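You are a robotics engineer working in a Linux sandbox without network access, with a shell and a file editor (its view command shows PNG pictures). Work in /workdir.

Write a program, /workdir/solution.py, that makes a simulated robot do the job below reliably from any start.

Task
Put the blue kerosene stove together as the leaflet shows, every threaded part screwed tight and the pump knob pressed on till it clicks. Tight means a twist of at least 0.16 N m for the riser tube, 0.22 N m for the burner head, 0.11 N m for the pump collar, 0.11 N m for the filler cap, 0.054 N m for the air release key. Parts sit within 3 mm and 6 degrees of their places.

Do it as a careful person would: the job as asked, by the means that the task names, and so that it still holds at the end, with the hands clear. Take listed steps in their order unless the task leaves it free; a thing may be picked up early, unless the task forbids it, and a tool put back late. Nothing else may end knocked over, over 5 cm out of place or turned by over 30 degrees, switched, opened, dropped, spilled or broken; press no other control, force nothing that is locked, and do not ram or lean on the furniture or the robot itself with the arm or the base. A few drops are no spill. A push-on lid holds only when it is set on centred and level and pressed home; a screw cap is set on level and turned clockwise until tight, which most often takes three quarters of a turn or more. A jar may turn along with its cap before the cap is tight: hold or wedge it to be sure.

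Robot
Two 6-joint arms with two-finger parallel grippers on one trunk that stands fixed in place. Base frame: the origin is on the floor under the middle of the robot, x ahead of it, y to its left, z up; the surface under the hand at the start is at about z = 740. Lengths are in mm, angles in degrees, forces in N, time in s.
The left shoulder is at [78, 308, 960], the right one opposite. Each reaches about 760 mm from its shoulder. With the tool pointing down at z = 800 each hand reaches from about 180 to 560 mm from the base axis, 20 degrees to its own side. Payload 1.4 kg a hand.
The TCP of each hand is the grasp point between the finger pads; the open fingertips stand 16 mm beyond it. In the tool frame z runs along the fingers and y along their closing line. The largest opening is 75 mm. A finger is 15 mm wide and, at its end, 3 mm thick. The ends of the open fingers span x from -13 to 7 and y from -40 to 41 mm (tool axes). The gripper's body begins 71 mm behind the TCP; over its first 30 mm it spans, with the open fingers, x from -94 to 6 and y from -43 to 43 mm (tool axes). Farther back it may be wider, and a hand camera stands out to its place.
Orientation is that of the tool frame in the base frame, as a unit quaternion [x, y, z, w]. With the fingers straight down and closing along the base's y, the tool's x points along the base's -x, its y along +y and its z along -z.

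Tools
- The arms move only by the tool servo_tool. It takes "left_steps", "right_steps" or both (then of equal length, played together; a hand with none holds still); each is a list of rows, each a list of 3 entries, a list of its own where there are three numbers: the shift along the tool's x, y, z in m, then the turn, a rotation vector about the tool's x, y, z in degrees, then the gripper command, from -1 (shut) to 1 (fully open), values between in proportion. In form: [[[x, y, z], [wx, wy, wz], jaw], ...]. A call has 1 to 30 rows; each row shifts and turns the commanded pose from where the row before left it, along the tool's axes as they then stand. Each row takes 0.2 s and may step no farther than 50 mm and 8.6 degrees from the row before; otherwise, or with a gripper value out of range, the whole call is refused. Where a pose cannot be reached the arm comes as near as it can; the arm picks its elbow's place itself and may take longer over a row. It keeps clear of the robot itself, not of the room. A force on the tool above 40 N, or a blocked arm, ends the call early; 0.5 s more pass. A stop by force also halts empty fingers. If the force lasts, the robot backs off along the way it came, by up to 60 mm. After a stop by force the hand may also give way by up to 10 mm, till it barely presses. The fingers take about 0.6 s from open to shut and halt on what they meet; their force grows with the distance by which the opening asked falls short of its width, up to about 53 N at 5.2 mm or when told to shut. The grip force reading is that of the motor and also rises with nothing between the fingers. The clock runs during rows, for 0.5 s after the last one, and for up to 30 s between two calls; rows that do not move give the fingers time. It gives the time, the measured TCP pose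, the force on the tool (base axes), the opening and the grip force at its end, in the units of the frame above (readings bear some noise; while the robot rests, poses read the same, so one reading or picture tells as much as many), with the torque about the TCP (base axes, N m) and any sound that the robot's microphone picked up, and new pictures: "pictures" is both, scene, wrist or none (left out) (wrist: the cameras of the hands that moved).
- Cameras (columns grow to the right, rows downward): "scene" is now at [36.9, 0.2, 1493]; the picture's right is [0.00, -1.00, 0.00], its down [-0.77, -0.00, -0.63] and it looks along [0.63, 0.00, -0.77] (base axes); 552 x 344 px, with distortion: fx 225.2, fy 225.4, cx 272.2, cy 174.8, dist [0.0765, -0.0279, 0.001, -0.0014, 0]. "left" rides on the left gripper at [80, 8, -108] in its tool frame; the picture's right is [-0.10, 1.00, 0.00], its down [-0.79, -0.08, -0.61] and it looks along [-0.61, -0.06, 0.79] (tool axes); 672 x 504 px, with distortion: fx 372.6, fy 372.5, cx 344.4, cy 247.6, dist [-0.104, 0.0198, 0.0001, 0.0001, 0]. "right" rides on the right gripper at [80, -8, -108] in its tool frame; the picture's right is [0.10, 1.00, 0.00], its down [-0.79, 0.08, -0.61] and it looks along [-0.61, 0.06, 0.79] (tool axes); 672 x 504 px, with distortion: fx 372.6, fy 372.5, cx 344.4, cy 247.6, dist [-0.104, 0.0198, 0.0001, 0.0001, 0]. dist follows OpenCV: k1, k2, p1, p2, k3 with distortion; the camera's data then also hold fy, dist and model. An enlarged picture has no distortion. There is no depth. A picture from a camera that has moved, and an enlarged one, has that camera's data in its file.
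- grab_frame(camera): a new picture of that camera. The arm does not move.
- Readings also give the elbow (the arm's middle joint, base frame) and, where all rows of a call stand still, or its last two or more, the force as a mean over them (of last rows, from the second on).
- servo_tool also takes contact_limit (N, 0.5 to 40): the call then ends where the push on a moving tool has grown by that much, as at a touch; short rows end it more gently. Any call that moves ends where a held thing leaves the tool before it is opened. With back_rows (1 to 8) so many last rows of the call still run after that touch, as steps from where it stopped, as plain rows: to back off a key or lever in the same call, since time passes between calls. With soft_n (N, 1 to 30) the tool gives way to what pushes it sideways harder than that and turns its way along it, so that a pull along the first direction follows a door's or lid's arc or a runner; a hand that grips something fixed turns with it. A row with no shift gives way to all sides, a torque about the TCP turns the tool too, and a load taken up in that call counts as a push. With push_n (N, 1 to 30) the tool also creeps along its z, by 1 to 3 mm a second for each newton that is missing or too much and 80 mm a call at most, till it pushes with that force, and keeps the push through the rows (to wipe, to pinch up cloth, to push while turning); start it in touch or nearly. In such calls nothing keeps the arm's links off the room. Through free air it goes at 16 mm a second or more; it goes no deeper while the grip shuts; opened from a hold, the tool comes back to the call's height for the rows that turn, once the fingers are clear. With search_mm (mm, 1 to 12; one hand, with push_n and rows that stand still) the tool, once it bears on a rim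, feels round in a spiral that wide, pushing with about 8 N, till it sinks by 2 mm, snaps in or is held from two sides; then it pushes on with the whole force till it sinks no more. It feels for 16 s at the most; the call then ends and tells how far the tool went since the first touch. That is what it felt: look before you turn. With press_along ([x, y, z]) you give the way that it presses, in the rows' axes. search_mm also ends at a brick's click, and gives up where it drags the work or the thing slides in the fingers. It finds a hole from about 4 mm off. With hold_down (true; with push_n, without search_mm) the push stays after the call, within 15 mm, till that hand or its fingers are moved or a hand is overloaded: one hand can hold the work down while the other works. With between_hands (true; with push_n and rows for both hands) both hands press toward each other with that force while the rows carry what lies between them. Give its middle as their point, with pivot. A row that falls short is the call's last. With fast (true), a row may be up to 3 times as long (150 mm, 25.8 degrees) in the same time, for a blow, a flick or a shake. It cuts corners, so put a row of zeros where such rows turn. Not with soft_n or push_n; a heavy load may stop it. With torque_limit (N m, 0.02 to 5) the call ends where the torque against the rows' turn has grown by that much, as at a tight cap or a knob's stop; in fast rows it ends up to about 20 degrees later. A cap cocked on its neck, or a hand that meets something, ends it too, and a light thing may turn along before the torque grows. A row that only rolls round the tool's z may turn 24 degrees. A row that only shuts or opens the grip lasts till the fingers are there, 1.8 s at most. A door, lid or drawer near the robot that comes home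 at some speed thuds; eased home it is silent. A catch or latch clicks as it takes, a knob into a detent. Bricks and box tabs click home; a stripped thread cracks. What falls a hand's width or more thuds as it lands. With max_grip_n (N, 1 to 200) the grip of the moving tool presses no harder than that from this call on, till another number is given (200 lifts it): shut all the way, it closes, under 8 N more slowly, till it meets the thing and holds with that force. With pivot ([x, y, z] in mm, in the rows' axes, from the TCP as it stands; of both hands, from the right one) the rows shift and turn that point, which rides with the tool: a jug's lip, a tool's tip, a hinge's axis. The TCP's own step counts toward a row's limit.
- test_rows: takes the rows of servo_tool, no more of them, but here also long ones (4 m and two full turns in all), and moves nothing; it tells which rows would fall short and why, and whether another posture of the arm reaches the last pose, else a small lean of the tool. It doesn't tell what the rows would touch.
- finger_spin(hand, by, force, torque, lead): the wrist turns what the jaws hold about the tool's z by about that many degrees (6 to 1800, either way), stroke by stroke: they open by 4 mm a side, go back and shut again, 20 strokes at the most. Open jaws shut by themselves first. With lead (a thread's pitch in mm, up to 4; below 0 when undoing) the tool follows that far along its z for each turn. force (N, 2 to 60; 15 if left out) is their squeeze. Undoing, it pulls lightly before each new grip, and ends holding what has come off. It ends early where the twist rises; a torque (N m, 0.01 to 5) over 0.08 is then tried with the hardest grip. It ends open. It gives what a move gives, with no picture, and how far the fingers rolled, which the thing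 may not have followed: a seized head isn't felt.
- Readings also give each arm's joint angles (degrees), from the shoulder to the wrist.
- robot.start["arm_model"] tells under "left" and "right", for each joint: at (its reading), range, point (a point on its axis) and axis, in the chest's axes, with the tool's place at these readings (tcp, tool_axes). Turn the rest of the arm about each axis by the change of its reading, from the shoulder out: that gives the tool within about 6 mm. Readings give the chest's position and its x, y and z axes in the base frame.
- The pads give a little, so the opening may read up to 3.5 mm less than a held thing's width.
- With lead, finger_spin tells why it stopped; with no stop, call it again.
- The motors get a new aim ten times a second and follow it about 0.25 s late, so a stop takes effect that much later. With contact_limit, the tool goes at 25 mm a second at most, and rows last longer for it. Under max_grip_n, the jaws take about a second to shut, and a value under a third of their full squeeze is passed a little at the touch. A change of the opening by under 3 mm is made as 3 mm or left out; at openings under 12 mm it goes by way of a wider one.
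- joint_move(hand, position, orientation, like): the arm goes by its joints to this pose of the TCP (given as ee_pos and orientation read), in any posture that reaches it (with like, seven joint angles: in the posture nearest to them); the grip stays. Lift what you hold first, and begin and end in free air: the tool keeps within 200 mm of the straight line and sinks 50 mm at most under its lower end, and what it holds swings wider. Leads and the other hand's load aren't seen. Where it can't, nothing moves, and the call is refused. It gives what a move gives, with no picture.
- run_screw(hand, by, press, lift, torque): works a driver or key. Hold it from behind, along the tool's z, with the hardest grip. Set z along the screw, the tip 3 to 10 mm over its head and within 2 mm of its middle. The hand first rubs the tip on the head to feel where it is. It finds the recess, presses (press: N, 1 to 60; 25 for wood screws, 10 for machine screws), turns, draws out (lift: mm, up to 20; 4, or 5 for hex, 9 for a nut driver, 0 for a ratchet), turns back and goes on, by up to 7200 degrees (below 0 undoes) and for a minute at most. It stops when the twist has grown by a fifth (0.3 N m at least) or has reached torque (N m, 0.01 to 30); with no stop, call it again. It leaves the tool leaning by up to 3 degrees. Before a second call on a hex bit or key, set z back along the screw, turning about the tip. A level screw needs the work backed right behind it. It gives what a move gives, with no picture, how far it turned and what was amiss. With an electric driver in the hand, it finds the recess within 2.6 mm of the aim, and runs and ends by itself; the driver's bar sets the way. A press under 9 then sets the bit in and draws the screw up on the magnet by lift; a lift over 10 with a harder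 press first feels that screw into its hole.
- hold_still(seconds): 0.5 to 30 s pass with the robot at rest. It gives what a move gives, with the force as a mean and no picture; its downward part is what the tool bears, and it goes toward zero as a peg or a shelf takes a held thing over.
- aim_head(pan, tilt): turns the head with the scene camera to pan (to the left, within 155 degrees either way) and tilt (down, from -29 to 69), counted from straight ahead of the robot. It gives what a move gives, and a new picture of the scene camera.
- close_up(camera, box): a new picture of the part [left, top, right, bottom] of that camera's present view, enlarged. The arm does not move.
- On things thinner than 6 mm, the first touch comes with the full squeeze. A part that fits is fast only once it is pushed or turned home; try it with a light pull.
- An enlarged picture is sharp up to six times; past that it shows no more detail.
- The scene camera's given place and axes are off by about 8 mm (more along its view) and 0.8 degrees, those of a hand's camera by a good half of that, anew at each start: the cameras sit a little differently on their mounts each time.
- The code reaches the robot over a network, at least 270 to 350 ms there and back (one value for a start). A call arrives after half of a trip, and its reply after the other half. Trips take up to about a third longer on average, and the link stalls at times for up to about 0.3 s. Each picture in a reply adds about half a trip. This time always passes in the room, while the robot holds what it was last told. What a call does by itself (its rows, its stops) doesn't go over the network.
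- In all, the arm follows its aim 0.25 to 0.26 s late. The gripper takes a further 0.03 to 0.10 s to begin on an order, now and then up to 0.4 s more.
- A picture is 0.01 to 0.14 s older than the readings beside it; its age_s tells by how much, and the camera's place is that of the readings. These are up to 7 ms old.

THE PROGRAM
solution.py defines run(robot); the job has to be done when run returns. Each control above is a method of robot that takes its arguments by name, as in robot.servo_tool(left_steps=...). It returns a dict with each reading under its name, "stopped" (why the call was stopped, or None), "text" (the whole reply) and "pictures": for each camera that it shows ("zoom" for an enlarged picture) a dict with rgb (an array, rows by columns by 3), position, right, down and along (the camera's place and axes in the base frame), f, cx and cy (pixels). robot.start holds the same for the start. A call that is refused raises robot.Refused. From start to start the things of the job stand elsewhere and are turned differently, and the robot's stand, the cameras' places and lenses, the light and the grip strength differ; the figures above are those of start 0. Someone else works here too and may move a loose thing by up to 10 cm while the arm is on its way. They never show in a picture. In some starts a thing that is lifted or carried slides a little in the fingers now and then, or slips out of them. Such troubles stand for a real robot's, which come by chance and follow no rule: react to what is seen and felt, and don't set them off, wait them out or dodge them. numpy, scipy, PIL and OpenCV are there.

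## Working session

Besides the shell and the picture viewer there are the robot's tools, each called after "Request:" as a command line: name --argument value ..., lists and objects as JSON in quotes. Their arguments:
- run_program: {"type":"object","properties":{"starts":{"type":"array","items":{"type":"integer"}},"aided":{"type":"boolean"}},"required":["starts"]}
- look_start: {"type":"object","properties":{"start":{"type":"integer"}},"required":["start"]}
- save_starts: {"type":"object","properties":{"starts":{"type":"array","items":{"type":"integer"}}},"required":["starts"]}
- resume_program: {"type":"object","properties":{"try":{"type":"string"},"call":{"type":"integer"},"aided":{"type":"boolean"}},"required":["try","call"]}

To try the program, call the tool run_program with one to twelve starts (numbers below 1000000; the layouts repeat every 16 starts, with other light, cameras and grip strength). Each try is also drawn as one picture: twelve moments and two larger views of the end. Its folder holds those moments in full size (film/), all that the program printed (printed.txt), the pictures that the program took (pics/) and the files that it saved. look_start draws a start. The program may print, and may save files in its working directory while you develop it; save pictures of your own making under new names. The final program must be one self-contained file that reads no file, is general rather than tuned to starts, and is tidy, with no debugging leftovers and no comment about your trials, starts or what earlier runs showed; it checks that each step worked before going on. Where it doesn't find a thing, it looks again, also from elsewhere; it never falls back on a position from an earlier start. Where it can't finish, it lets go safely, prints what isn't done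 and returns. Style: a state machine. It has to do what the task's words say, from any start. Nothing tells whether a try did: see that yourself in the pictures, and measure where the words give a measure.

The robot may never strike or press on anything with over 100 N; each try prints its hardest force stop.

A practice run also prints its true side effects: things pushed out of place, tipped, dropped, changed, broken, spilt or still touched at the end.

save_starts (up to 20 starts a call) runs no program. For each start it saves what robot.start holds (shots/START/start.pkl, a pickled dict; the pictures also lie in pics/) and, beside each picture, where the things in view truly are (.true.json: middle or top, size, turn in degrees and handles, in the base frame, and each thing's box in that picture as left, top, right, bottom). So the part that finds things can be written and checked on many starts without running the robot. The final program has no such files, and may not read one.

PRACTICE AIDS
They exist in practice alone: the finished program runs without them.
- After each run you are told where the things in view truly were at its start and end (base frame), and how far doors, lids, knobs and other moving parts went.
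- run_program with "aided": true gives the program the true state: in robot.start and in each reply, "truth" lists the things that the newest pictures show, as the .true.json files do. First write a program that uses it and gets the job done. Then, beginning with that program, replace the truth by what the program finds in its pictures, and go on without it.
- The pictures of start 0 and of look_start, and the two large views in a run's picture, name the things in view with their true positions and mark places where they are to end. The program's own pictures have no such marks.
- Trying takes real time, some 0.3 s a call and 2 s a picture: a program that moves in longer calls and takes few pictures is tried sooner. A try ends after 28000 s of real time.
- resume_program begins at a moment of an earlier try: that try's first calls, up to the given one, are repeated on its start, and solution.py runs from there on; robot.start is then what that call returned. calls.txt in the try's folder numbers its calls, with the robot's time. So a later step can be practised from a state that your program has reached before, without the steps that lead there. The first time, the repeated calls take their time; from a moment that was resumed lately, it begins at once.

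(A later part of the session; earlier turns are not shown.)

Request:
run_program --starts '[600,601,602,603,604,605,606,607,608,609,610,611]'

```text
start 600: the program ran to its end; ended at 1554 s after 729 calls; force stops 0; side effects: none; picture: runs/044_start600/film.png
truly, at the start (base frame, mm): stove tank middle [553.0, 38.0, 801.0], turned -85.0 degrees; priming cup middle [481.0, -222.0, 746.0], turned -82.0 degrees; inner burner cap middle [647.0, -211.0, 749.0], turned -77.0 degrees; outer burner cap middle [553.0, -233.0, 754.0], turned -101.0 degrees; stove leg middle [447.0, 422.0, 827.0], turned 165.0 degrees; stove leg middle [435.0, 374.0, 827.0], turned 165.0 degrees; stove leg middle [422.0, 325.0, 827.0], turned 165.0 degrees; pot ring middle [620.0, 336.0, 750.0], turned -72.0 degrees; pump plunger middle [395.0, 281.0, 800.0], turned -105.0 degrees; riser tube middle [407.0, -160.0, 769.0], turned -84.0 degrees; burner head middle [409.0, -226.0, 763.0], turned -79.0 degrees; pump collar middle [514.0, -306.0, 747.0], turned -63.0 degrees; pump knob middle [658.0, -344.0, 751.0], turned -116.0 degrees; filler cap middle [550.0, 473.0, 752.0], turned -99.0 degrees; air release key middle [591.0, -301.0, 751.0], turned -67.0 degrees; stove leg rack middle [426.0, 350.0, 759.0], turned -105.0 degrees
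truly, at the end (base frame, mm): stove tank middle [338.0, -25.0, 801.0], turned -89.0 degrees; priming cup middle [336.0, 43.0, 822.0], turned -53.0 degrees; outer burner cap middle [337.0, 43.0, 866.0], turned -10.0 degrees; stove leg middle [334.0, 108.0, 827.0], turned 91.0 degrees; stove leg middle [392.0, 13.0, 827.0], turned -29.0 degrees; stove leg middle [282.0, 10.0, 827.0], turned -149.0 degrees; pot ring middle [337.0, 43.0, 902.0], turned 91.0 degrees; burner head middle [336.0, 43.0, 841.0], turned -33.0 degrees; pump collar middle [369.0, -121.0, 859.0], turned -49.0 degrees; pump knob middle [370.0, -121.0, 902.0], turned -84.0 degrees; filler cap middle [309.0, -123.0, 858.0], turned 88.0 degrees; air release key middle [309.0, -123.0, 875.0], turned 31.0 degrees; stove leg rack middle [425.0, 350.0, 759.0], turned -105.0 degrees
The stove is put together.

start 601: the program ran to its end; ended at 1686 s after 808 calls; force stops 0; side effects: none; picture: runs/044_start601/film.png
truly, at the start (base frame, mm): stove tank middle [514.0, 34.0, 801.0], turned -91.0 degrees; priming cup middle [358.0, -139.0, 746.0], turned -127.0 degrees; inner burner cap middle [528.0, -219.0, 749.0], turned -106.0 degrees; outer burner cap middle [579.0, -263.0, 754.0], turned -92.0 degrees; stove leg middle [446.0, 420.0, 827.0], turned -176.0 degrees; stove leg middle [450.0, 370.0, 827.0], turned -176.0 degrees; stove leg middle [453.0, 320.0, 827.0], turned -176.0 degrees; pot ring middle [607.0, 296.0, 750.0], turned -90.0 degrees; pump plunger middle [442.0, 269.0, 800.0], turned -86.0 degrees; riser tube middle [450.0, -163.0, 769.0], turned -98.0 degrees; burner head middle [391.0, -292.0, 763.0], turned -76.0 degrees; pump collar middle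 [530.0, -356.0, 747.0], turned -90.0 degrees; pump knob middle [688.0, -223.0, 751.0], turned -80.0 degrees; filler cap middle [618.0, 496.0, 752.0], turned -97.0 degrees; air release key middle [468.0, -268.0, 751.0], turned -86.0 degrees; stove leg rack middle [449.0, 345.0, 759.0], turned -86.0 degrees
truly, at the end (base frame, mm): stove tank middle [327.0, -18.0, 801.0], turned -89.0 degrees; priming cup middle [326.0, 50.0, 822.0], turned -146.0 degrees; outer burner cap middle [326.0, 50.0, 866.0], turned 76.0 degrees; stove leg middle [324.0, 115.0, 827.0], turned 91.0 degrees; stove leg middle [382.0, 19.0, 827.0], turned -29.0 degrees; stove leg middle [270.0, 17.0, 827.0], turned -149.0 degrees; pot ring middle [325.0, 50.0, 902.0], turned -89.0 degrees; burner head middle [326.0, 51.0, 841.0], turned -43.0 degrees; pump collar middle [358.0, -114.0, 859.0], turned -15.0 degrees; pump knob middle [358.0, -114.0, 902.0], turned -45.0 degrees; filler cap middle [298.0, -115.0, 858.0], turned -171.0 degrees; air release key middle [298.0, -115.0, 875.0], turned -148.0 degrees; stove leg rack middle [449.0, 346.0, 759.0], turned -85.0 degrees
Setback: the burner head has slipped in the fingers
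The stove is put together.

start 602: the program ran to its end; ended at 1412 s after 639 calls; force stops 0; side effects: none; picture: runs/044_start602/film.png
truly, at the start (base frame, mm): stove tank middle [645.0, 35.0, 801.0], turned -87.0 degrees; priming cup middle [427.0, -234.0, 746.0], turned -108.0 degrees; inner burner cap middle [530.0, -185.0, 749.0], turned -73.0 degrees; outer burner cap middle [629.0, -230.0, 754.0], turned -99.0 degrees; stove leg middle [390.0, 421.0, 827.0], turned -167.0 degrees; stove leg middle [401.0, 372.0, 827.0], turned -167.0 degrees; stove leg middle [412.0, 324.0, 827.0], turned -167.0 degrees; pot ring middle [618.0, 333.0, 750.0], turned -111.0 degrees; pump plunger middle [409.0, 272.0, 800.0], turned -77.0 degrees; riser tube middle [471.0, -167.0, 769.0], turned -127.0 degrees; burner head middle [489.0, -317.0, 763.0], turned -97.0 degrees; pump collar middle [561.0, -267.0, 747.0], turned -66.0 degrees; pump knob middle [559.0, -349.0, 751.0], turned -54.0 degrees; filler cap middle [385.0, 504.0, 752.0], turned -72.0 degrees; air release key middle [431.0, -345.0, 751.0], turned -105.0 degrees; stove leg rack middle [404.0, 347.0, 759.0], turned -77.0 degrees
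truly, at the end (base frame, mm): stove tank middle [332.0, -17.0, 801.0], turned -88.0 degrees; priming cup middle [330.0, 52.0, 822.0], turned -62.0 degrees; outer burner cap middle [329.0, 51.0, 866.0], turned -58.0 degrees; stove leg middle [328.0, 116.0, 827.0], turned 92.0 degrees; stove leg middle [386.0, 21.0, 827.0], turned -28.0 degrees; stove leg middle [275.0, 18.0, 827.0], turned -148.0 degrees; pot ring middle [330.0, 51.0, 902.0], turned -89.0 degrees; burner head middle [330.0, 52.0, 841.0], turned -68.0 degrees; pump collar middle [363.0, -112.0, 859.0], turned 22.0 degrees; pump knob middle [363.0, -112.0, 902.0], turned 51.0 degrees; filler cap middle [303.0, -114.0, 858.0], turned -147.0 degrees; air release key middle [303.0, -114.0, 875.0], turned -143.0 degrees; stove leg rack middle [404.0, 347.0, 759.0], turned -77.0 degrees
The stove is put together.

start 603: the program ran to its end; ended at 1567 s after 746 calls; force stops 0; side effects: none; picture: runs/044_start603/film.png
truly, at the start (base frame, mm): stove tank middle [641.0, 53.0, 801.0], turned -93.0 degrees; priming cup middle [410.0, -177.0, 746.0], turned -89.0 degrees; inner burner cap middle [531.0, -213.0, 749.0], turned -93.0 degrees; outer burner cap middle [602.0, -236.0, 754.0], turned -64.0 degrees; stove leg middle [376.0, 401.0, 827.0], turned -152.0 degrees; stove leg middle [399.0, 357.0, 827.0], turned -152.0 degrees; stove leg middle [422.0, 313.0, 827.0], turned -152.0 degrees; pot ring middle [655.0, 406.0, 750.0], turned -80.0 degrees; pump plunger middle [432.0, 262.0, 800.0], turned -62.0 degrees; riser tube middle [484.0, -144.0, 769.0], turned -63.0 degrees; burner head middle [400.0, -337.0, 763.0], turned -117.0 degrees; pump collar middle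 [464.0, -256.0, 747.0], turned -110.0 degrees; pump knob middle [575.0, -337.0, 751.0], turned -129.0 degrees; filler cap middle [471.0, 540.0, 752.0], turned -76.0 degrees; air release key middle [595.0, -394.0, 751.0], turned -108.0 degrees; stove leg rack middle [408.0, 334.0, 759.0], turned -62.0 degrees
truly, at the end (base frame, mm): stove tank middle [326.0, -22.0, 801.0], turned -88.0 degrees; priming cup middle [323.0, 46.0, 822.0], turned -60.0 degrees; outer burner cap middle [324.0, 47.0, 866.0], turned -3.0 degrees; stove leg middle [321.0, 111.0, 827.0], turned 92.0 degrees; stove leg middle [379.0, 17.0, 827.0], turned -28.0 degrees; stove leg middle [269.0, 12.0, 827.0], turned -148.0 degrees; pot ring middle [324.0, 45.0, 902.0], turned -178.0 degrees; burner head middle [323.0, 47.0, 841.0], turned -73.0 degrees; pump collar middle [359.0, -117.0, 859.0], turned -93.0 degrees; pump knob middle [359.0, -117.0, 902.0], turned 9.0 degrees; filler cap middle [299.0, -119.0, 858.0], turned 164.0 degrees; air release key middle [299.0, -119.0, 875.0], turned -148.0 degrees; stove leg rack middle [407.0, 334.0, 759.0], turned -62.0 degrees
Setback: the fingers have missed the air release key
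The stove is put together.

start 604: the program ran to its end; ended at 1524 s after 731 calls; force stops 0; side effects: none; picture: runs/044_start604/film.png
truly, at the start (base frame, mm): stove tank middle [609.0, 54.0, 801.0], turned -93.0 degrees; priming cup middle [447.0, -178.0, 746.0], turned -95.0 degrees; inner burner cap middle [534.0, -149.0, 749.0], turned -57.0 degrees; outer burner cap middle [563.0, -246.0, 754.0], turned -53.0 degrees; stove leg middle [400.0, 423.0, 827.0], turned -160.0 degrees; stove leg middle [417.0, 376.0, 827.0], turned -160.0 degrees; stove leg middle [435.0, 329.0, 827.0], turned -160.0 degrees; pot ring middle [650.0, 347.0, 750.0], turned -72.0 degrees; pump plunger middle [438.0, 277.0, 800.0], turned -70.0 degrees; riser tube middle [604.0, -174.0, 769.0], turned -66.0 degrees; burner head middle [368.0, -241.0, 763.0], turned -70.0 degrees; pump collar middle [478.0, -298.0, 747.0], turned -75.0 degrees; pump knob middle [661.0, -190.0, 751.0], turned -116.0 degrees; filler cap middle [495.0, 520.0, 752.0], turned -58.0 degrees; air release key middle [571.0, -325.0, 751.0], turned -76.0 degrees; stove leg rack middle [424.0, 351.0, 759.0], turned -70.0 degrees
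truly, at the end (base frame, mm): stove tank middle [316.0, -33.0, 801.0], turned -98.0 degrees; priming cup middle [326.0, 35.0, 822.0], turned -57.0 degrees; outer burner cap middle [325.0, 35.0, 866.0], turned 105.0 degrees; stove leg middle [335.0, 99.0, 827.0], turned 82.0 degrees; stove leg middle [376.0, -5.0, 827.0], turned -38.0 degrees; stove leg middle [267.0, 12.0, 827.0], turned -158.0 degrees; pot ring middle [325.0, 35.0, 902.0], turned 172.0 degrees; pump plunger middle [332.0, -132.0, 850.0], turned -113.0 degrees; burner head middle [326.0, 35.0, 841.0], turned 23.0 degrees; pump collar middle [331.0, -132.0, 859.0], turned -100.0 degrees; pump knob middle [332.0, -132.0, 902.0], turned -91.0 degrees; filler cap middle [272.0, -124.0, 858.0], turned -129.0 degrees; air release key middle [272.0, -124.0, 875.0], turned 37.0 degrees; stove leg rack middle [424.0, 352.0, 759.0], turned -70.0 degrees
Setback: the burner head has slipped in the fingers
Setback: the fingers have missed the pump collar
The stove is put together.

start 605: the program ran to its end; ended at 1571 s after 727 calls; force stops 0; side effects: none; picture: runs/044_start605/film.png
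truly, at the start (base frame, mm): stove tank middle [576.0, 35.0, 801.0], turned -95.0 degrees; priming cup middle [391.0, -206.0, 746.0], turned -54.0 degrees; inner burner cap middle [541.0, -165.0, 749.0], turned -73.0 degrees; outer burner cap middle [568.0, -236.0, 754.0], turned -99.0 degrees; stove leg middle [394.0, 404.0, 827.0], turned 168.0 degrees; stove leg middle [384.0, 355.0, 827.0], turned 168.0 degrees; stove leg middle [374.0, 306.0, 827.0], turned 168.0 degrees; pot ring middle [554.0, 332.0, 750.0], turned -95.0 degrees; pump plunger middle [349.0, 260.0, 800.0], turned -102.0 degrees; riser tube middle [398.0, -139.0, 769.0], turned -89.0 degrees; burner head middle [487.0, -322.0, 763.0], turned -81.0 degrees; pump collar middle [459.0, -244.0, 747.0], turned -85.0 degrees; pump knob middle [733.0, -267.0, 751.0], turned -125.0 degrees; filler cap middle [479.0, 540.0, 752.0], turned -91.0 degrees; air release key middle [590.0, -389.0, 751.0], turned -103.0 degrees; stove leg rack middle [377.0, 331.0, 759.0], turned -102.0 degrees
truly, at the end (base frame, mm): stove tank middle [313.0, -20.0, 801.0], turned -95.0 degrees; priming cup middle [319.0, 48.0, 822.0], turned 0.0 degrees; outer burner cap middle [319.0, 48.0, 866.0], turned -59.0 degrees; stove leg middle [325.0, 113.0, 827.0], turned 85.0 degrees; stove leg middle [371.0, 12.0, 827.0], turned -35.0 degrees; stove leg middle [261.0, 21.0, 827.0], turned -155.0 degrees; pot ring middle [319.0, 48.0, 902.0], turned 175.0 degrees; burner head middle [319.0, 48.0, 841.0], turned -45.0 degrees; pump collar middle [333.0, -118.0, 859.0], turned -78.0 degrees; pump knob middle [334.0, -118.0, 902.0], turned -97.0 degrees; filler cap middle [274.0, -113.0, 858.0], turned 171.0 degrees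; air release key middle [274.0, -113.0, 875.0], turned 39.0 degrees; stove leg rack middle [375.0, 331.0, 759.0], turned -102.0 degrees
Setback: the filler cap has slipped in the fingers
The stove is put together.

start 606: the program ran to its end; ended at 1498 s after 700 calls; force stops 0; side effects: none; picture: runs/044_start606/film.png
truly, at the start (base frame, mm): stove tank middle [609.0, 47.0, 801.0], turned -91.0 degrees; priming cup middle [589.0, -238.0, 746.0], turned -96.0 degrees; inner burner cap middle [480.0, -44.0, 749.0], turned -109.0 degrees; outer burner cap middle [467.0, -149.0, 754.0], turned -81.0 degrees; stove leg middle [372.0, 363.0, 827.0], turned -176.0 degrees; stove leg middle [375.0, 313.0, 827.0], turned -176.0 degrees; stove leg middle [379.0, 263.0, 827.0], turned -176.0 degrees; pot ring middle [559.0, 374.0, 750.0], turned -75.0 degrees; pump plunger middle [367.0, 212.0, 800.0], turned -86.0 degrees; riser tube middle [409.0, -163.0, 769.0], turned -62.0 degrees; burner head middle [371.0, -296.0, 763.0], turned -112.0 degrees; pump collar middle [468.0, -333.0, 747.0], turned -58.0 degrees; pump knob middle [555.0, -346.0, 751.0], turned -90.0 degrees; filler cap middle [414.0, 431.0, 752.0], turned -96.0 degrees; air release key middle [392.0, -401.0, 751.0], turned -87.0 degrees; stove leg rack middle [374.0, 288.0, 759.0], turned -86.0 degrees
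truly, at the end (base frame, mm): stove tank middle [327.0, -22.0, 801.0], turned -87.0 degrees; priming cup middle [324.0, 46.0, 822.0], turned -35.0 degrees; outer burner cap middle [323.0, 45.0, 866.0], turned -50.0 degrees; stove leg middle [321.0, 111.0, 827.0], turned 93.0 degrees; stove leg middle [381.0, 17.0, 827.0], turned -27.0 degrees; stove leg middle [270.0, 11.0, 827.0], turned -148.0 degrees; pot ring middle [324.0, 47.0, 902.0], turned -178.0 degrees; burner head middle [324.0, 46.0, 841.0], turned -80.0 degrees; pump collar middle [360.0, -117.0, 859.0], turned -27.0 degrees; pump knob middle [361.0, -117.0, 902.0], turned 16.0 degrees; filler cap middle [300.0, -120.0, 858.0], turned 85.0 degrees; air release key middle [300.0, -120.0, 875.0], turned 33.0 degrees; stove leg rack middle [375.0, 288.0, 759.0], turned -86.0 degrees
The stove is put together.

start 607: the program ran to its end; ended at 1743 s after 855 calls; force stops 0; side effects: none; picture: runs/044_start607/film.png
truly, at the start (base frame, mm): stove tank middle [607.0, -55.0, 801.0], turned -85.0 degrees; priming cup middle [442.0, -309.0, 746.0], turned -74.0 degrees; inner burner cap middle [504.0, -273.0, 749.0], turned -91.0 degrees; outer burner cap middle [619.0, -292.0, 754.0], turned -125.0 degrees; stove leg middle [472.0, 333.0, 827.0], turned -179.0 degrees; stove leg middle [473.0, 283.0, 827.0], turned -180.0 degrees; stove leg middle [473.0, 233.0, 827.0], turned -180.0 degrees; pot ring middle [618.0, 222.0, 750.0], turned -106.0 degrees; pump plunger middle [458.0, 183.0, 800.0], turned -89.0 degrees; riser tube middle [398.0, -132.0, 769.0], turned -94.0 degrees; burner head middle [434.0, -423.0, 763.0], turned -108.0 degrees; pump collar middle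 [534.0, -338.0, 747.0], turned -99.0 degrees; pump knob middle [794.0, -307.0, 751.0], turned -115.0 degrees; filler cap middle [373.0, 301.0, 752.0], turned -92.0 degrees; air release key middle [538.0, -413.0, 751.0], turned -111.0 degrees; stove leg rack middle [470.0, 258.0, 759.0], turned -89.0 degrees
truly, at the end (base frame, mm): stove tank middle [332.0, -19.0, 801.0], turned -87.0 degrees; priming cup middle [328.0, 48.0, 822.0], turned -26.0 degrees; outer burner cap middle [328.0, 49.0, 866.0], turned -80.0 degrees; stove leg middle [325.0, 113.0, 827.0], turned 93.0 degrees; stove leg middle [386.0, 20.0, 827.0], turned -27.0 degrees; stove leg middle [274.0, 14.0, 827.0], turned -148.0 degrees; pot ring middle [329.0, 49.0, 902.0], turned -87.0 degrees; riser tube middle [328.0, 49.0, 799.0], turned -101.0 degrees; burner head middle [328.0, 49.0, 841.0], turned -62.0 degrees; pump collar middle [366.0, -114.0, 859.0], turned -84.0 degrees; pump knob middle [367.0, -114.0, 902.0], turned -86.0 degrees; filler cap middle [306.0, -117.0, 858.0], turned -166.0 degrees; air release key middle [306.0, -117.0, 875.0], turned -147.0 degrees; stove leg rack middle [469.0, 260.0, 759.0], turned -89.0 degrees
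The stove is put together.

start 608: the program ran to its end; ended at 1446 s after 699 calls; force stops 0; side effects: none; picture: runs/044_start608/film.png
truly, at the start (base frame, mm): stove tank middle [518.0, 37.0, 801.0], turned -97.0 degrees; priming cup middle [452.0, -246.0, 746.0], turned -87.0 degrees; inner burner cap middle [618.0, -169.0, 749.0], turned -102.0 degrees; outer burner cap middle [583.0, -254.0, 754.0], turned -79.0 degrees; stove leg middle [402.0, 407.0, 827.0], turned -170.0 degrees; stove leg middle [411.0, 358.0, 827.0], turned -170.0 degrees; stove leg middle [419.0, 309.0, 827.0], turned -170.0 degrees; pot ring middle [617.0, 382.0, 750.0], turned -77.0 degrees; pump plunger middle [413.0, 257.0, 800.0], turned -80.0 degrees; riser tube middle [443.0, -183.0, 769.0], turned -75.0 degrees; burner head middle [435.0, -328.0, 763.0], turned -77.0 degrees; pump collar middle [522.0, -309.0, 747.0], turned -69.0 degrees; pump knob middle [679.0, -345.0, 751.0], turned -121.0 degrees; filler cap middle [401.0, 504.0, 752.0], turned -72.0 degrees; stove leg rack middle [412.0, 333.0, 759.0], turned -80.0 degrees
truly, at the end (base frame, mm): stove tank middle [311.0, -25.0, 801.0], turned -90.0 degrees; priming cup middle [311.0, 43.0, 822.0], turned -59.0 degrees; outer burner cap middle [311.0, 43.0, 866.0], turned -32.0 degrees; stove leg middle [311.0, 107.0, 827.0], turned 90.0 degrees; stove leg middle [366.0, 11.0, 827.0], turned -30.0 degrees; stove leg middle [255.0, 11.0, 827.0], turned -150.0 degrees; pot ring middle [311.0, 43.0, 902.0], turned -91.0 degrees; burner head middle [311.0, 43.0, 841.0], turned -45.0 degrees; pump collar middle [339.0, -122.0, 859.0], turned 16.0 degrees; pump knob middle [340.0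, -121.0, 902.0], turned -75.0 degrees; filler cap middle [279.0, -122.0, 858.0], turned 167.0 degrees; air release key middle [279.0, -122.0, 875.0], turned -150.0 degrees; stove leg rack middle [412.0, 333.0, 759.0], turned -80.0 degrees
Setback: the pot ring has slipped in the fingers
The stove is put together.

start 609: the program ran to its end; ended at 1638 s after 787 calls; force stops 0; side effects: none; picture: runs/044_start609/film.png
truly, at the start (base frame, mm): stove tank middle [636.0, 47.0, 801.0], turned -81.0 degrees; priming cup middle [365.0, -123.0, 746.0], turned -126.0 degrees; inner burner cap middle [431.0, -87.0, 749.0], turned -101.0 degrees; outer burner cap middle [624.0, -228.0, 754.0], turned -97.0 degrees; stove leg middle [427.0, 372.0, 827.0], turned 180.0 degrees; stove leg middle [427.0, 322.0, 827.0], turned 180.0 degrees; stove leg middle [427.0, 272.0, 827.0], turned 180.0 degrees; pot ring middle [637.0, 366.0, 750.0], turned -90.0 degrees; pump plunger middle [412.0, 222.0, 800.0], turned -90.0 degrees; riser tube middle [434.0, -144.0, 769.0], turned -106.0 degrees; burner head middle [380.0, -266.0, 763.0], turned -121.0 degrees; pump collar middle [489.0, -199.0, 747.0], turned -122.0 degrees; pump knob middle [597.0, -328.0, 751.0], turned -73.0 degrees; filler cap middle [480.0, 526.0, 752.0], turned -79.0 degrees; air release key middle [537.0, -380.0, 751.0], turned -123.0 degrees; stove leg rack middle [424.0, 297.0, 759.0], turned -90.0 degrees
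truly, at the end (base frame, mm): stove tank middle [340.0, -28.0, 801.0], turned -86.0 degrees; priming cup middle [336.0, 40.0, 822.0], turned -80.0 degrees; outer burner cap middle [336.0, 40.0, 866.0], turned -35.0 degrees; stove leg middle [332.0, 104.0, 827.0], turned 94.0 degrees; stove leg middle [394.0, 11.0, 827.0], turned -27.0 degrees; stove leg middle [283.0, 5.0, 827.0], turned -147.0 degrees; pot ring middle [337.0, 40.0, 902.0], turned -176.0 degrees; burner head middle [336.0, 40.0, 841.0], turned -87.0 degrees; pump collar middle [375.0, -123.0, 859.0], turned -119.0 degrees; pump knob middle [376.0, -123.0, 902.0], turned -145.0 degrees; filler cap middle [315.0, -126.0, 858.0], turned 144.0 degrees; air release key middle [315.0, -126.0, 875.0], turned -145.0 degrees; stove leg rack middle [424.0, 295.0, 759.0], turned -90.0 degrees
Setback: the fingers have lost the filler cap
Setback: the fingers sit askew on the air release key
The stove is put together.

start 610: the program ran to its end; ended at 1497 s after 698 calls; force stops 0; side effects: none; picture: runs/044_start610/film.png
truly, at the start (base frame, mm): stove tank middle [589.0, 58.0, 801.0], turned -84.0 degrees; priming cup middle [463.0, -166.0, 746.0], turned -70.0 degrees; inner burner cap middle [527.0, -156.0, 749.0], turned -99.0 degrees; outer burner cap middle [659.0, -222.0, 754.0], turned -100.0 degrees; stove leg middle [483.0, 425.0, 827.0], turned 167.0 degrees; stove leg middle [471.0, 376.0, 827.0], turned 167.0 degrees; stove leg middle [460.0, 327.0, 827.0], turned 167.0 degrees; pot ring middle [645.0, 404.0, 750.0], turned -94.0 degrees; pump plunger middle [434.0, 282.0, 800.0], turned -103.0 degrees; riser tube middle [394.0, -123.0, 769.0], turned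 -96.0 degrees; burner head middle [421.0, -330.0, 763.0], turned -114.0 degrees; filler cap middle [396.0, 496.0, 752.0], turned -82.0 degrees; air release key middle [523.0, -423.0, 751.0], turned -60.0 degrees; stove leg rack middle [463.0, 352.0, 759.0], turned -103.0 degrees
truly, at the end (base frame, mm): stove tank middle [316.0, -19.0, 801.0], turned -91.0 degrees; priming cup middle [317.0, 49.0, 822.0], turned -26.0 degrees; outer burner cap middle [316.0, 49.0, 866.0], turned -55.0 degrees; stove leg middle [318.0, 114.0, 827.0], turned 89.0 degrees; stove leg middle [372.0, 17.0, 827.0], turned -31.0 degrees; stove leg middle [261.0, 18.0, 827.0], turned -151.0 degrees; pot ring middle [317.0, 50.0, 902.0], turned 179.0 degrees; burner head middle [317.0, 49.0, 841.0], turned -84.0 degrees; pump collar middle [344.0, -116.0, 859.0], turned -120.0 degrees; pump knob middle [344.0, -116.0, 902.0], turned -76.0 degrees; filler cap middle [284.0, -115.0, 858.0], turned 175.0 degrees; air release key middle [284.0, -115.0, 875.0], turned 30.0 degrees; stove leg rack middle [461.0, 352.0, 759.0], turned -103.0 degrees
Setback: the fingers have missed the pump collar
The stove is put together.

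start 611: the program ran to its end; ended at 1443 s after 675 calls; force stops 0; side effects: none; picture: runs/044_start611/film.png
truly, at the start (base frame, mm): stove tank middle [540.0, 37.0, 801.0], turned -92.0 degrees; priming cup middle [486.0, -247.0, 746.0], turned -85.0 degrees; inner burner cap middle [492.0, -185.0, 749.0], turned -72.0 degrees; outer burner cap middle [612.0, -199.0, 754.0], turned -90.0 degrees; stove leg middle [515.0, 400.0, 827.0], turned 154.0 degrees; stove leg middle [493.0, 356.0, 827.0], turned 154.0 degrees; stove leg middle [471.0, 311.0, 827.0], turned 154.0 degrees; pot ring middle [665.0, 354.0, 750.0], turned -76.0 degrees; pump plunger middle [436.0, 272.0, 800.0], turned -116.0 degrees; riser tube middle [421.0, -170.0, 769.0], turned -75.0 degrees; burner head middle [407.0, -235.0, 763.0], turned -109.0 degrees; pump collar middle [483.0, -321.0, 747.0], turned -63.0 degrees; pump knob middle [587.0, -301.0, 751.0], turned -83.0 degrees; filler cap middle [424.0, 492.0, 752.0], turned -105.0 degrees; air release key middle [403.0, -371.0, 751.0], turned -54.0 degrees; stove leg rack middle [480.0, 334.0, 759.0], turned -116.0 degrees
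truly, at the end (base frame, mm): stove tank middle [340.0, -27.0, 801.0], turned -87.0 degrees; priming cup middle [337.0, 41.0, 822.0], turned -83.0 degrees; outer burner cap middle [337.0, 41.0, 866.0], turned -73.0 degrees; stove leg middle [333.0, 105.0, 827.0], turned 93.0 degrees; stove leg middle [394.0, 12.0, 827.0], turned -27.0 degrees; stove leg middle [283.0, 6.0, 827.0], turned -147.0 degrees; pot ring middle [336.0, 42.0, 902.0], turned -178.0 degrees; burner head middle [337.0, 41.0, 841.0], turned -59.0 degrees; pump collar middle [374.0, -122.0, 859.0], turned -47.0 degrees; pump knob middle [375.0, -122.0, 902.0], turned -48.0 degrees; filler cap middle [314.0, -125.0, 858.0], turned 138.0 degrees; air release key middle [314.0, -125.0, 875.0], turned 32.0 degrees; stove leg rack middle [479.0, 335.0, 759.0], turned -117.0 degrees
The stove is put together.
```

```bash
cd /workdir && md5sum solution.py final_044.py runs/044_start611/solution.py && ls runs/044_start609/film && python3 - <<'E'
import cv2,numpy as np
im=cv2.imread('runs/044_start609/film.png'); print(im.shape)
E
for s in 600 601 602 603 604 605 606 607 608 609 610 611; do echo "$s: $(tr '\n' '|' < runs/044_start$s/printed.txt)"; done
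```

```text
115004d2c0000eecfcf5d3226064fc8e  solution.py
115004d2c0000eecfcf5d3226064fc8e  final_044.py
115004d2c0000eecfcf5d3226064fc8e  runs/044_start611/solution.py
00_0s.png
01_57s.png
02_105s.png
03_151s.png
04_241s.png
05_392s.png
06_603s.png
07_785s.png
08_969s.png
09_1134s.png
10_1397s.png
11_1638s.png
(1000, 1280, 3)
600: The stove is put together.|
601: Setback: the burner head has slipped in the fingers|The stove is put together.|
602: The stove is put together.|
603: Setback: the fingers have missed the air release key|The stove is put together.|
604: Setback: the burner head has slipped in the fingers|Setback: the fingers have missed the pump collar|The stove is put together.|
605: Setback: the filler cap has slipped in the fingers|The stove is put together.|
606: The stove is put together.|
607: The stove is put together.|
608: Setback: the pot ring has slipped in the fingers|The stove is put together.|
609: Setback: the fingers have lost the filler cap|Setback: the fingers sit askew on the air release key|The stove is put together.|
610: Setback: the fingers have missed the pump collar|The stove is put together.|
611: The stove is put together.|
```

View /workdir/runs/044_start609/film.png

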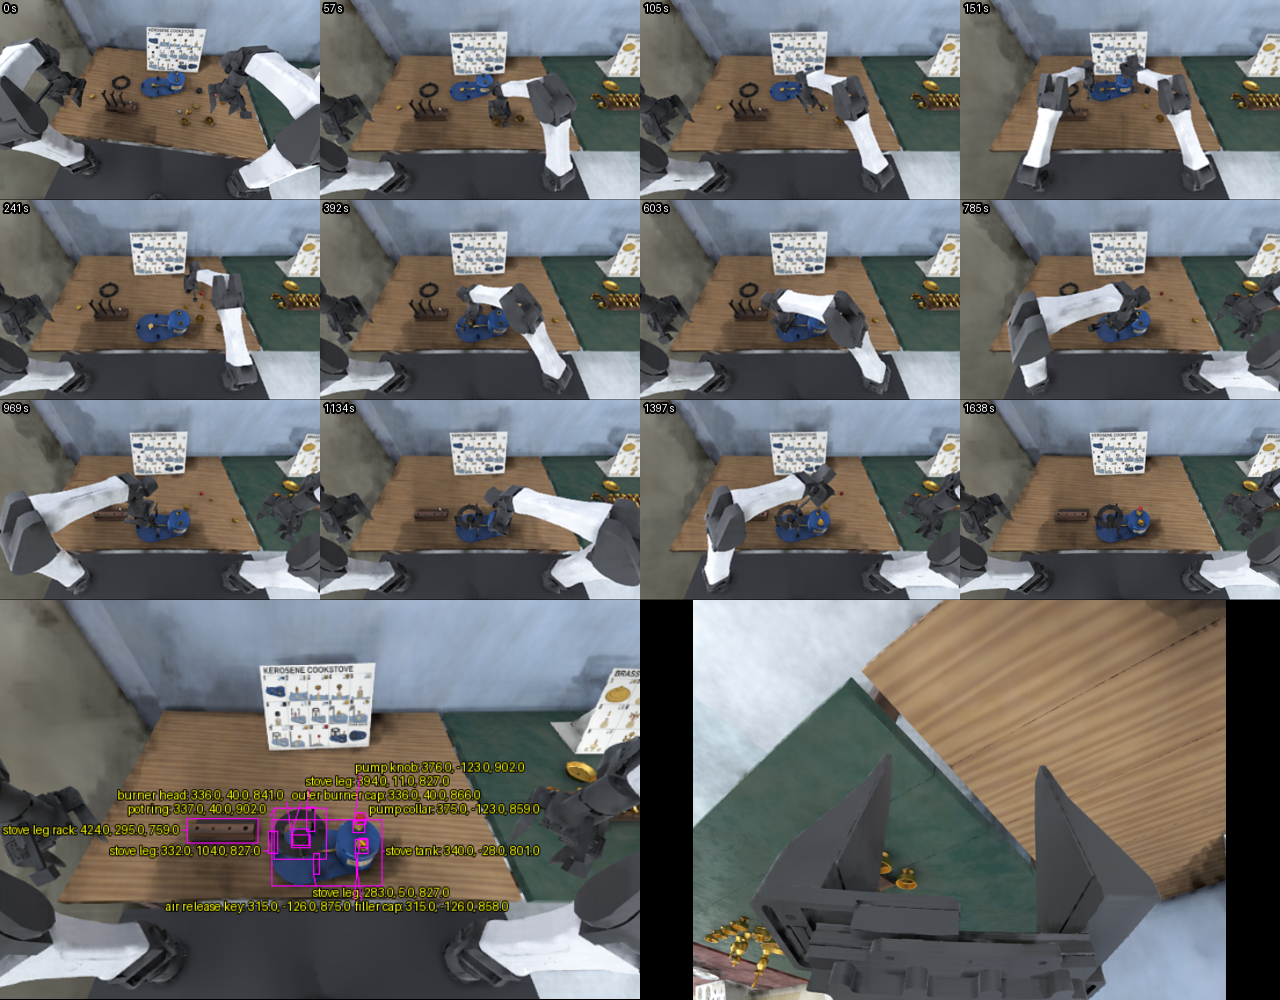

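```bash
cd /workdir && python3 - <<'E'
import cv2,numpy as np,glob
T=[]
for s in range(600,612):
    im=cv2.imread(sorted(glob.glob(f'runs/044_start{s}/film/11_*'))[0]); h,w=im.shape[:2]
    im=cv2.resize(im[int(.2*h):int(.8*h),int(.17*w):int(.83*w)],(520,300),interpolation=cv2.INTER_CUBIC)
    cv2.putText(im,str(s),(5,22),0,.7,(0,255,255),2); T.append(im)
cv2.imwrite('ends044.png',np.vstack([np.hstack(T[i:i+3]) for i in range(0,12,3)]))
E
grep -n "^import\|^from" solution.py; grep -ci "debug\|TODO\|start [0-9]\|pickle" solution.py
```

```text
1:import math
2:from collections import Counter
3:from functools import cached_property, lru_cache
4:from itertools import islice, product
6:import cv2
7:import numpy as np
8:from scipy.linalg import block_diag
9:from scipy.spatial.transform import Rotation
0
```

View /workdir/ends044.png

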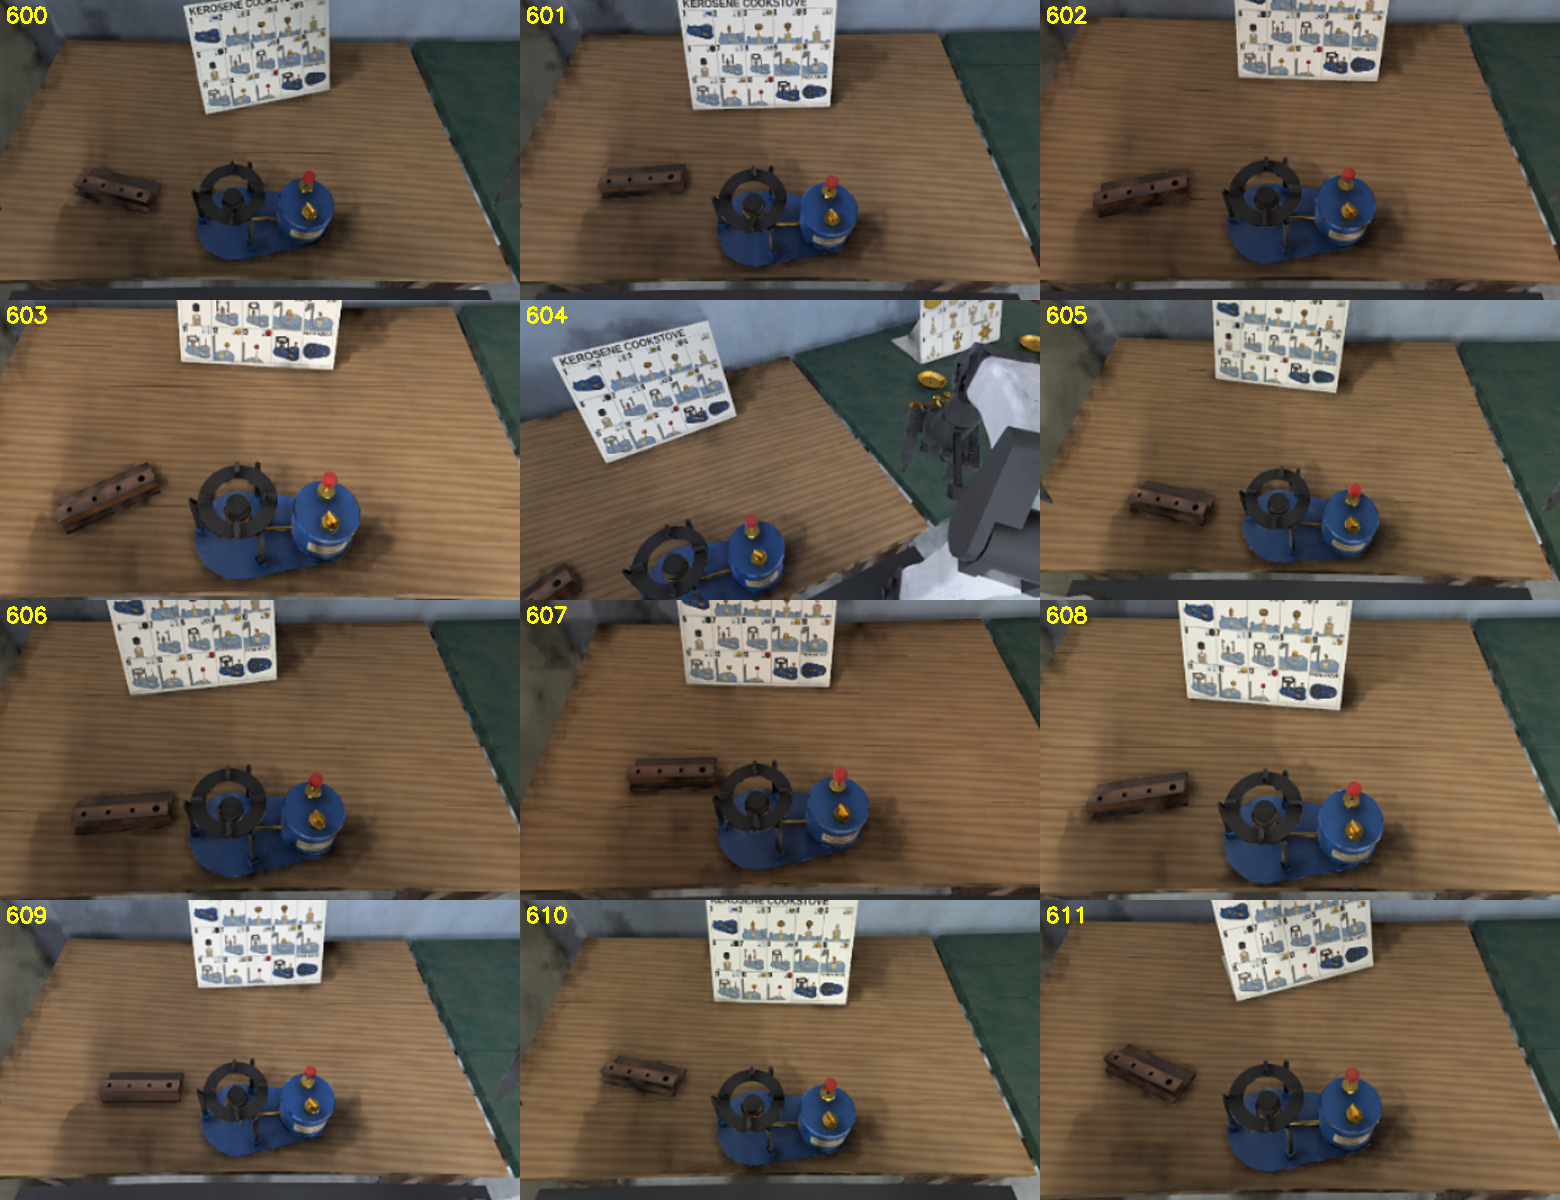

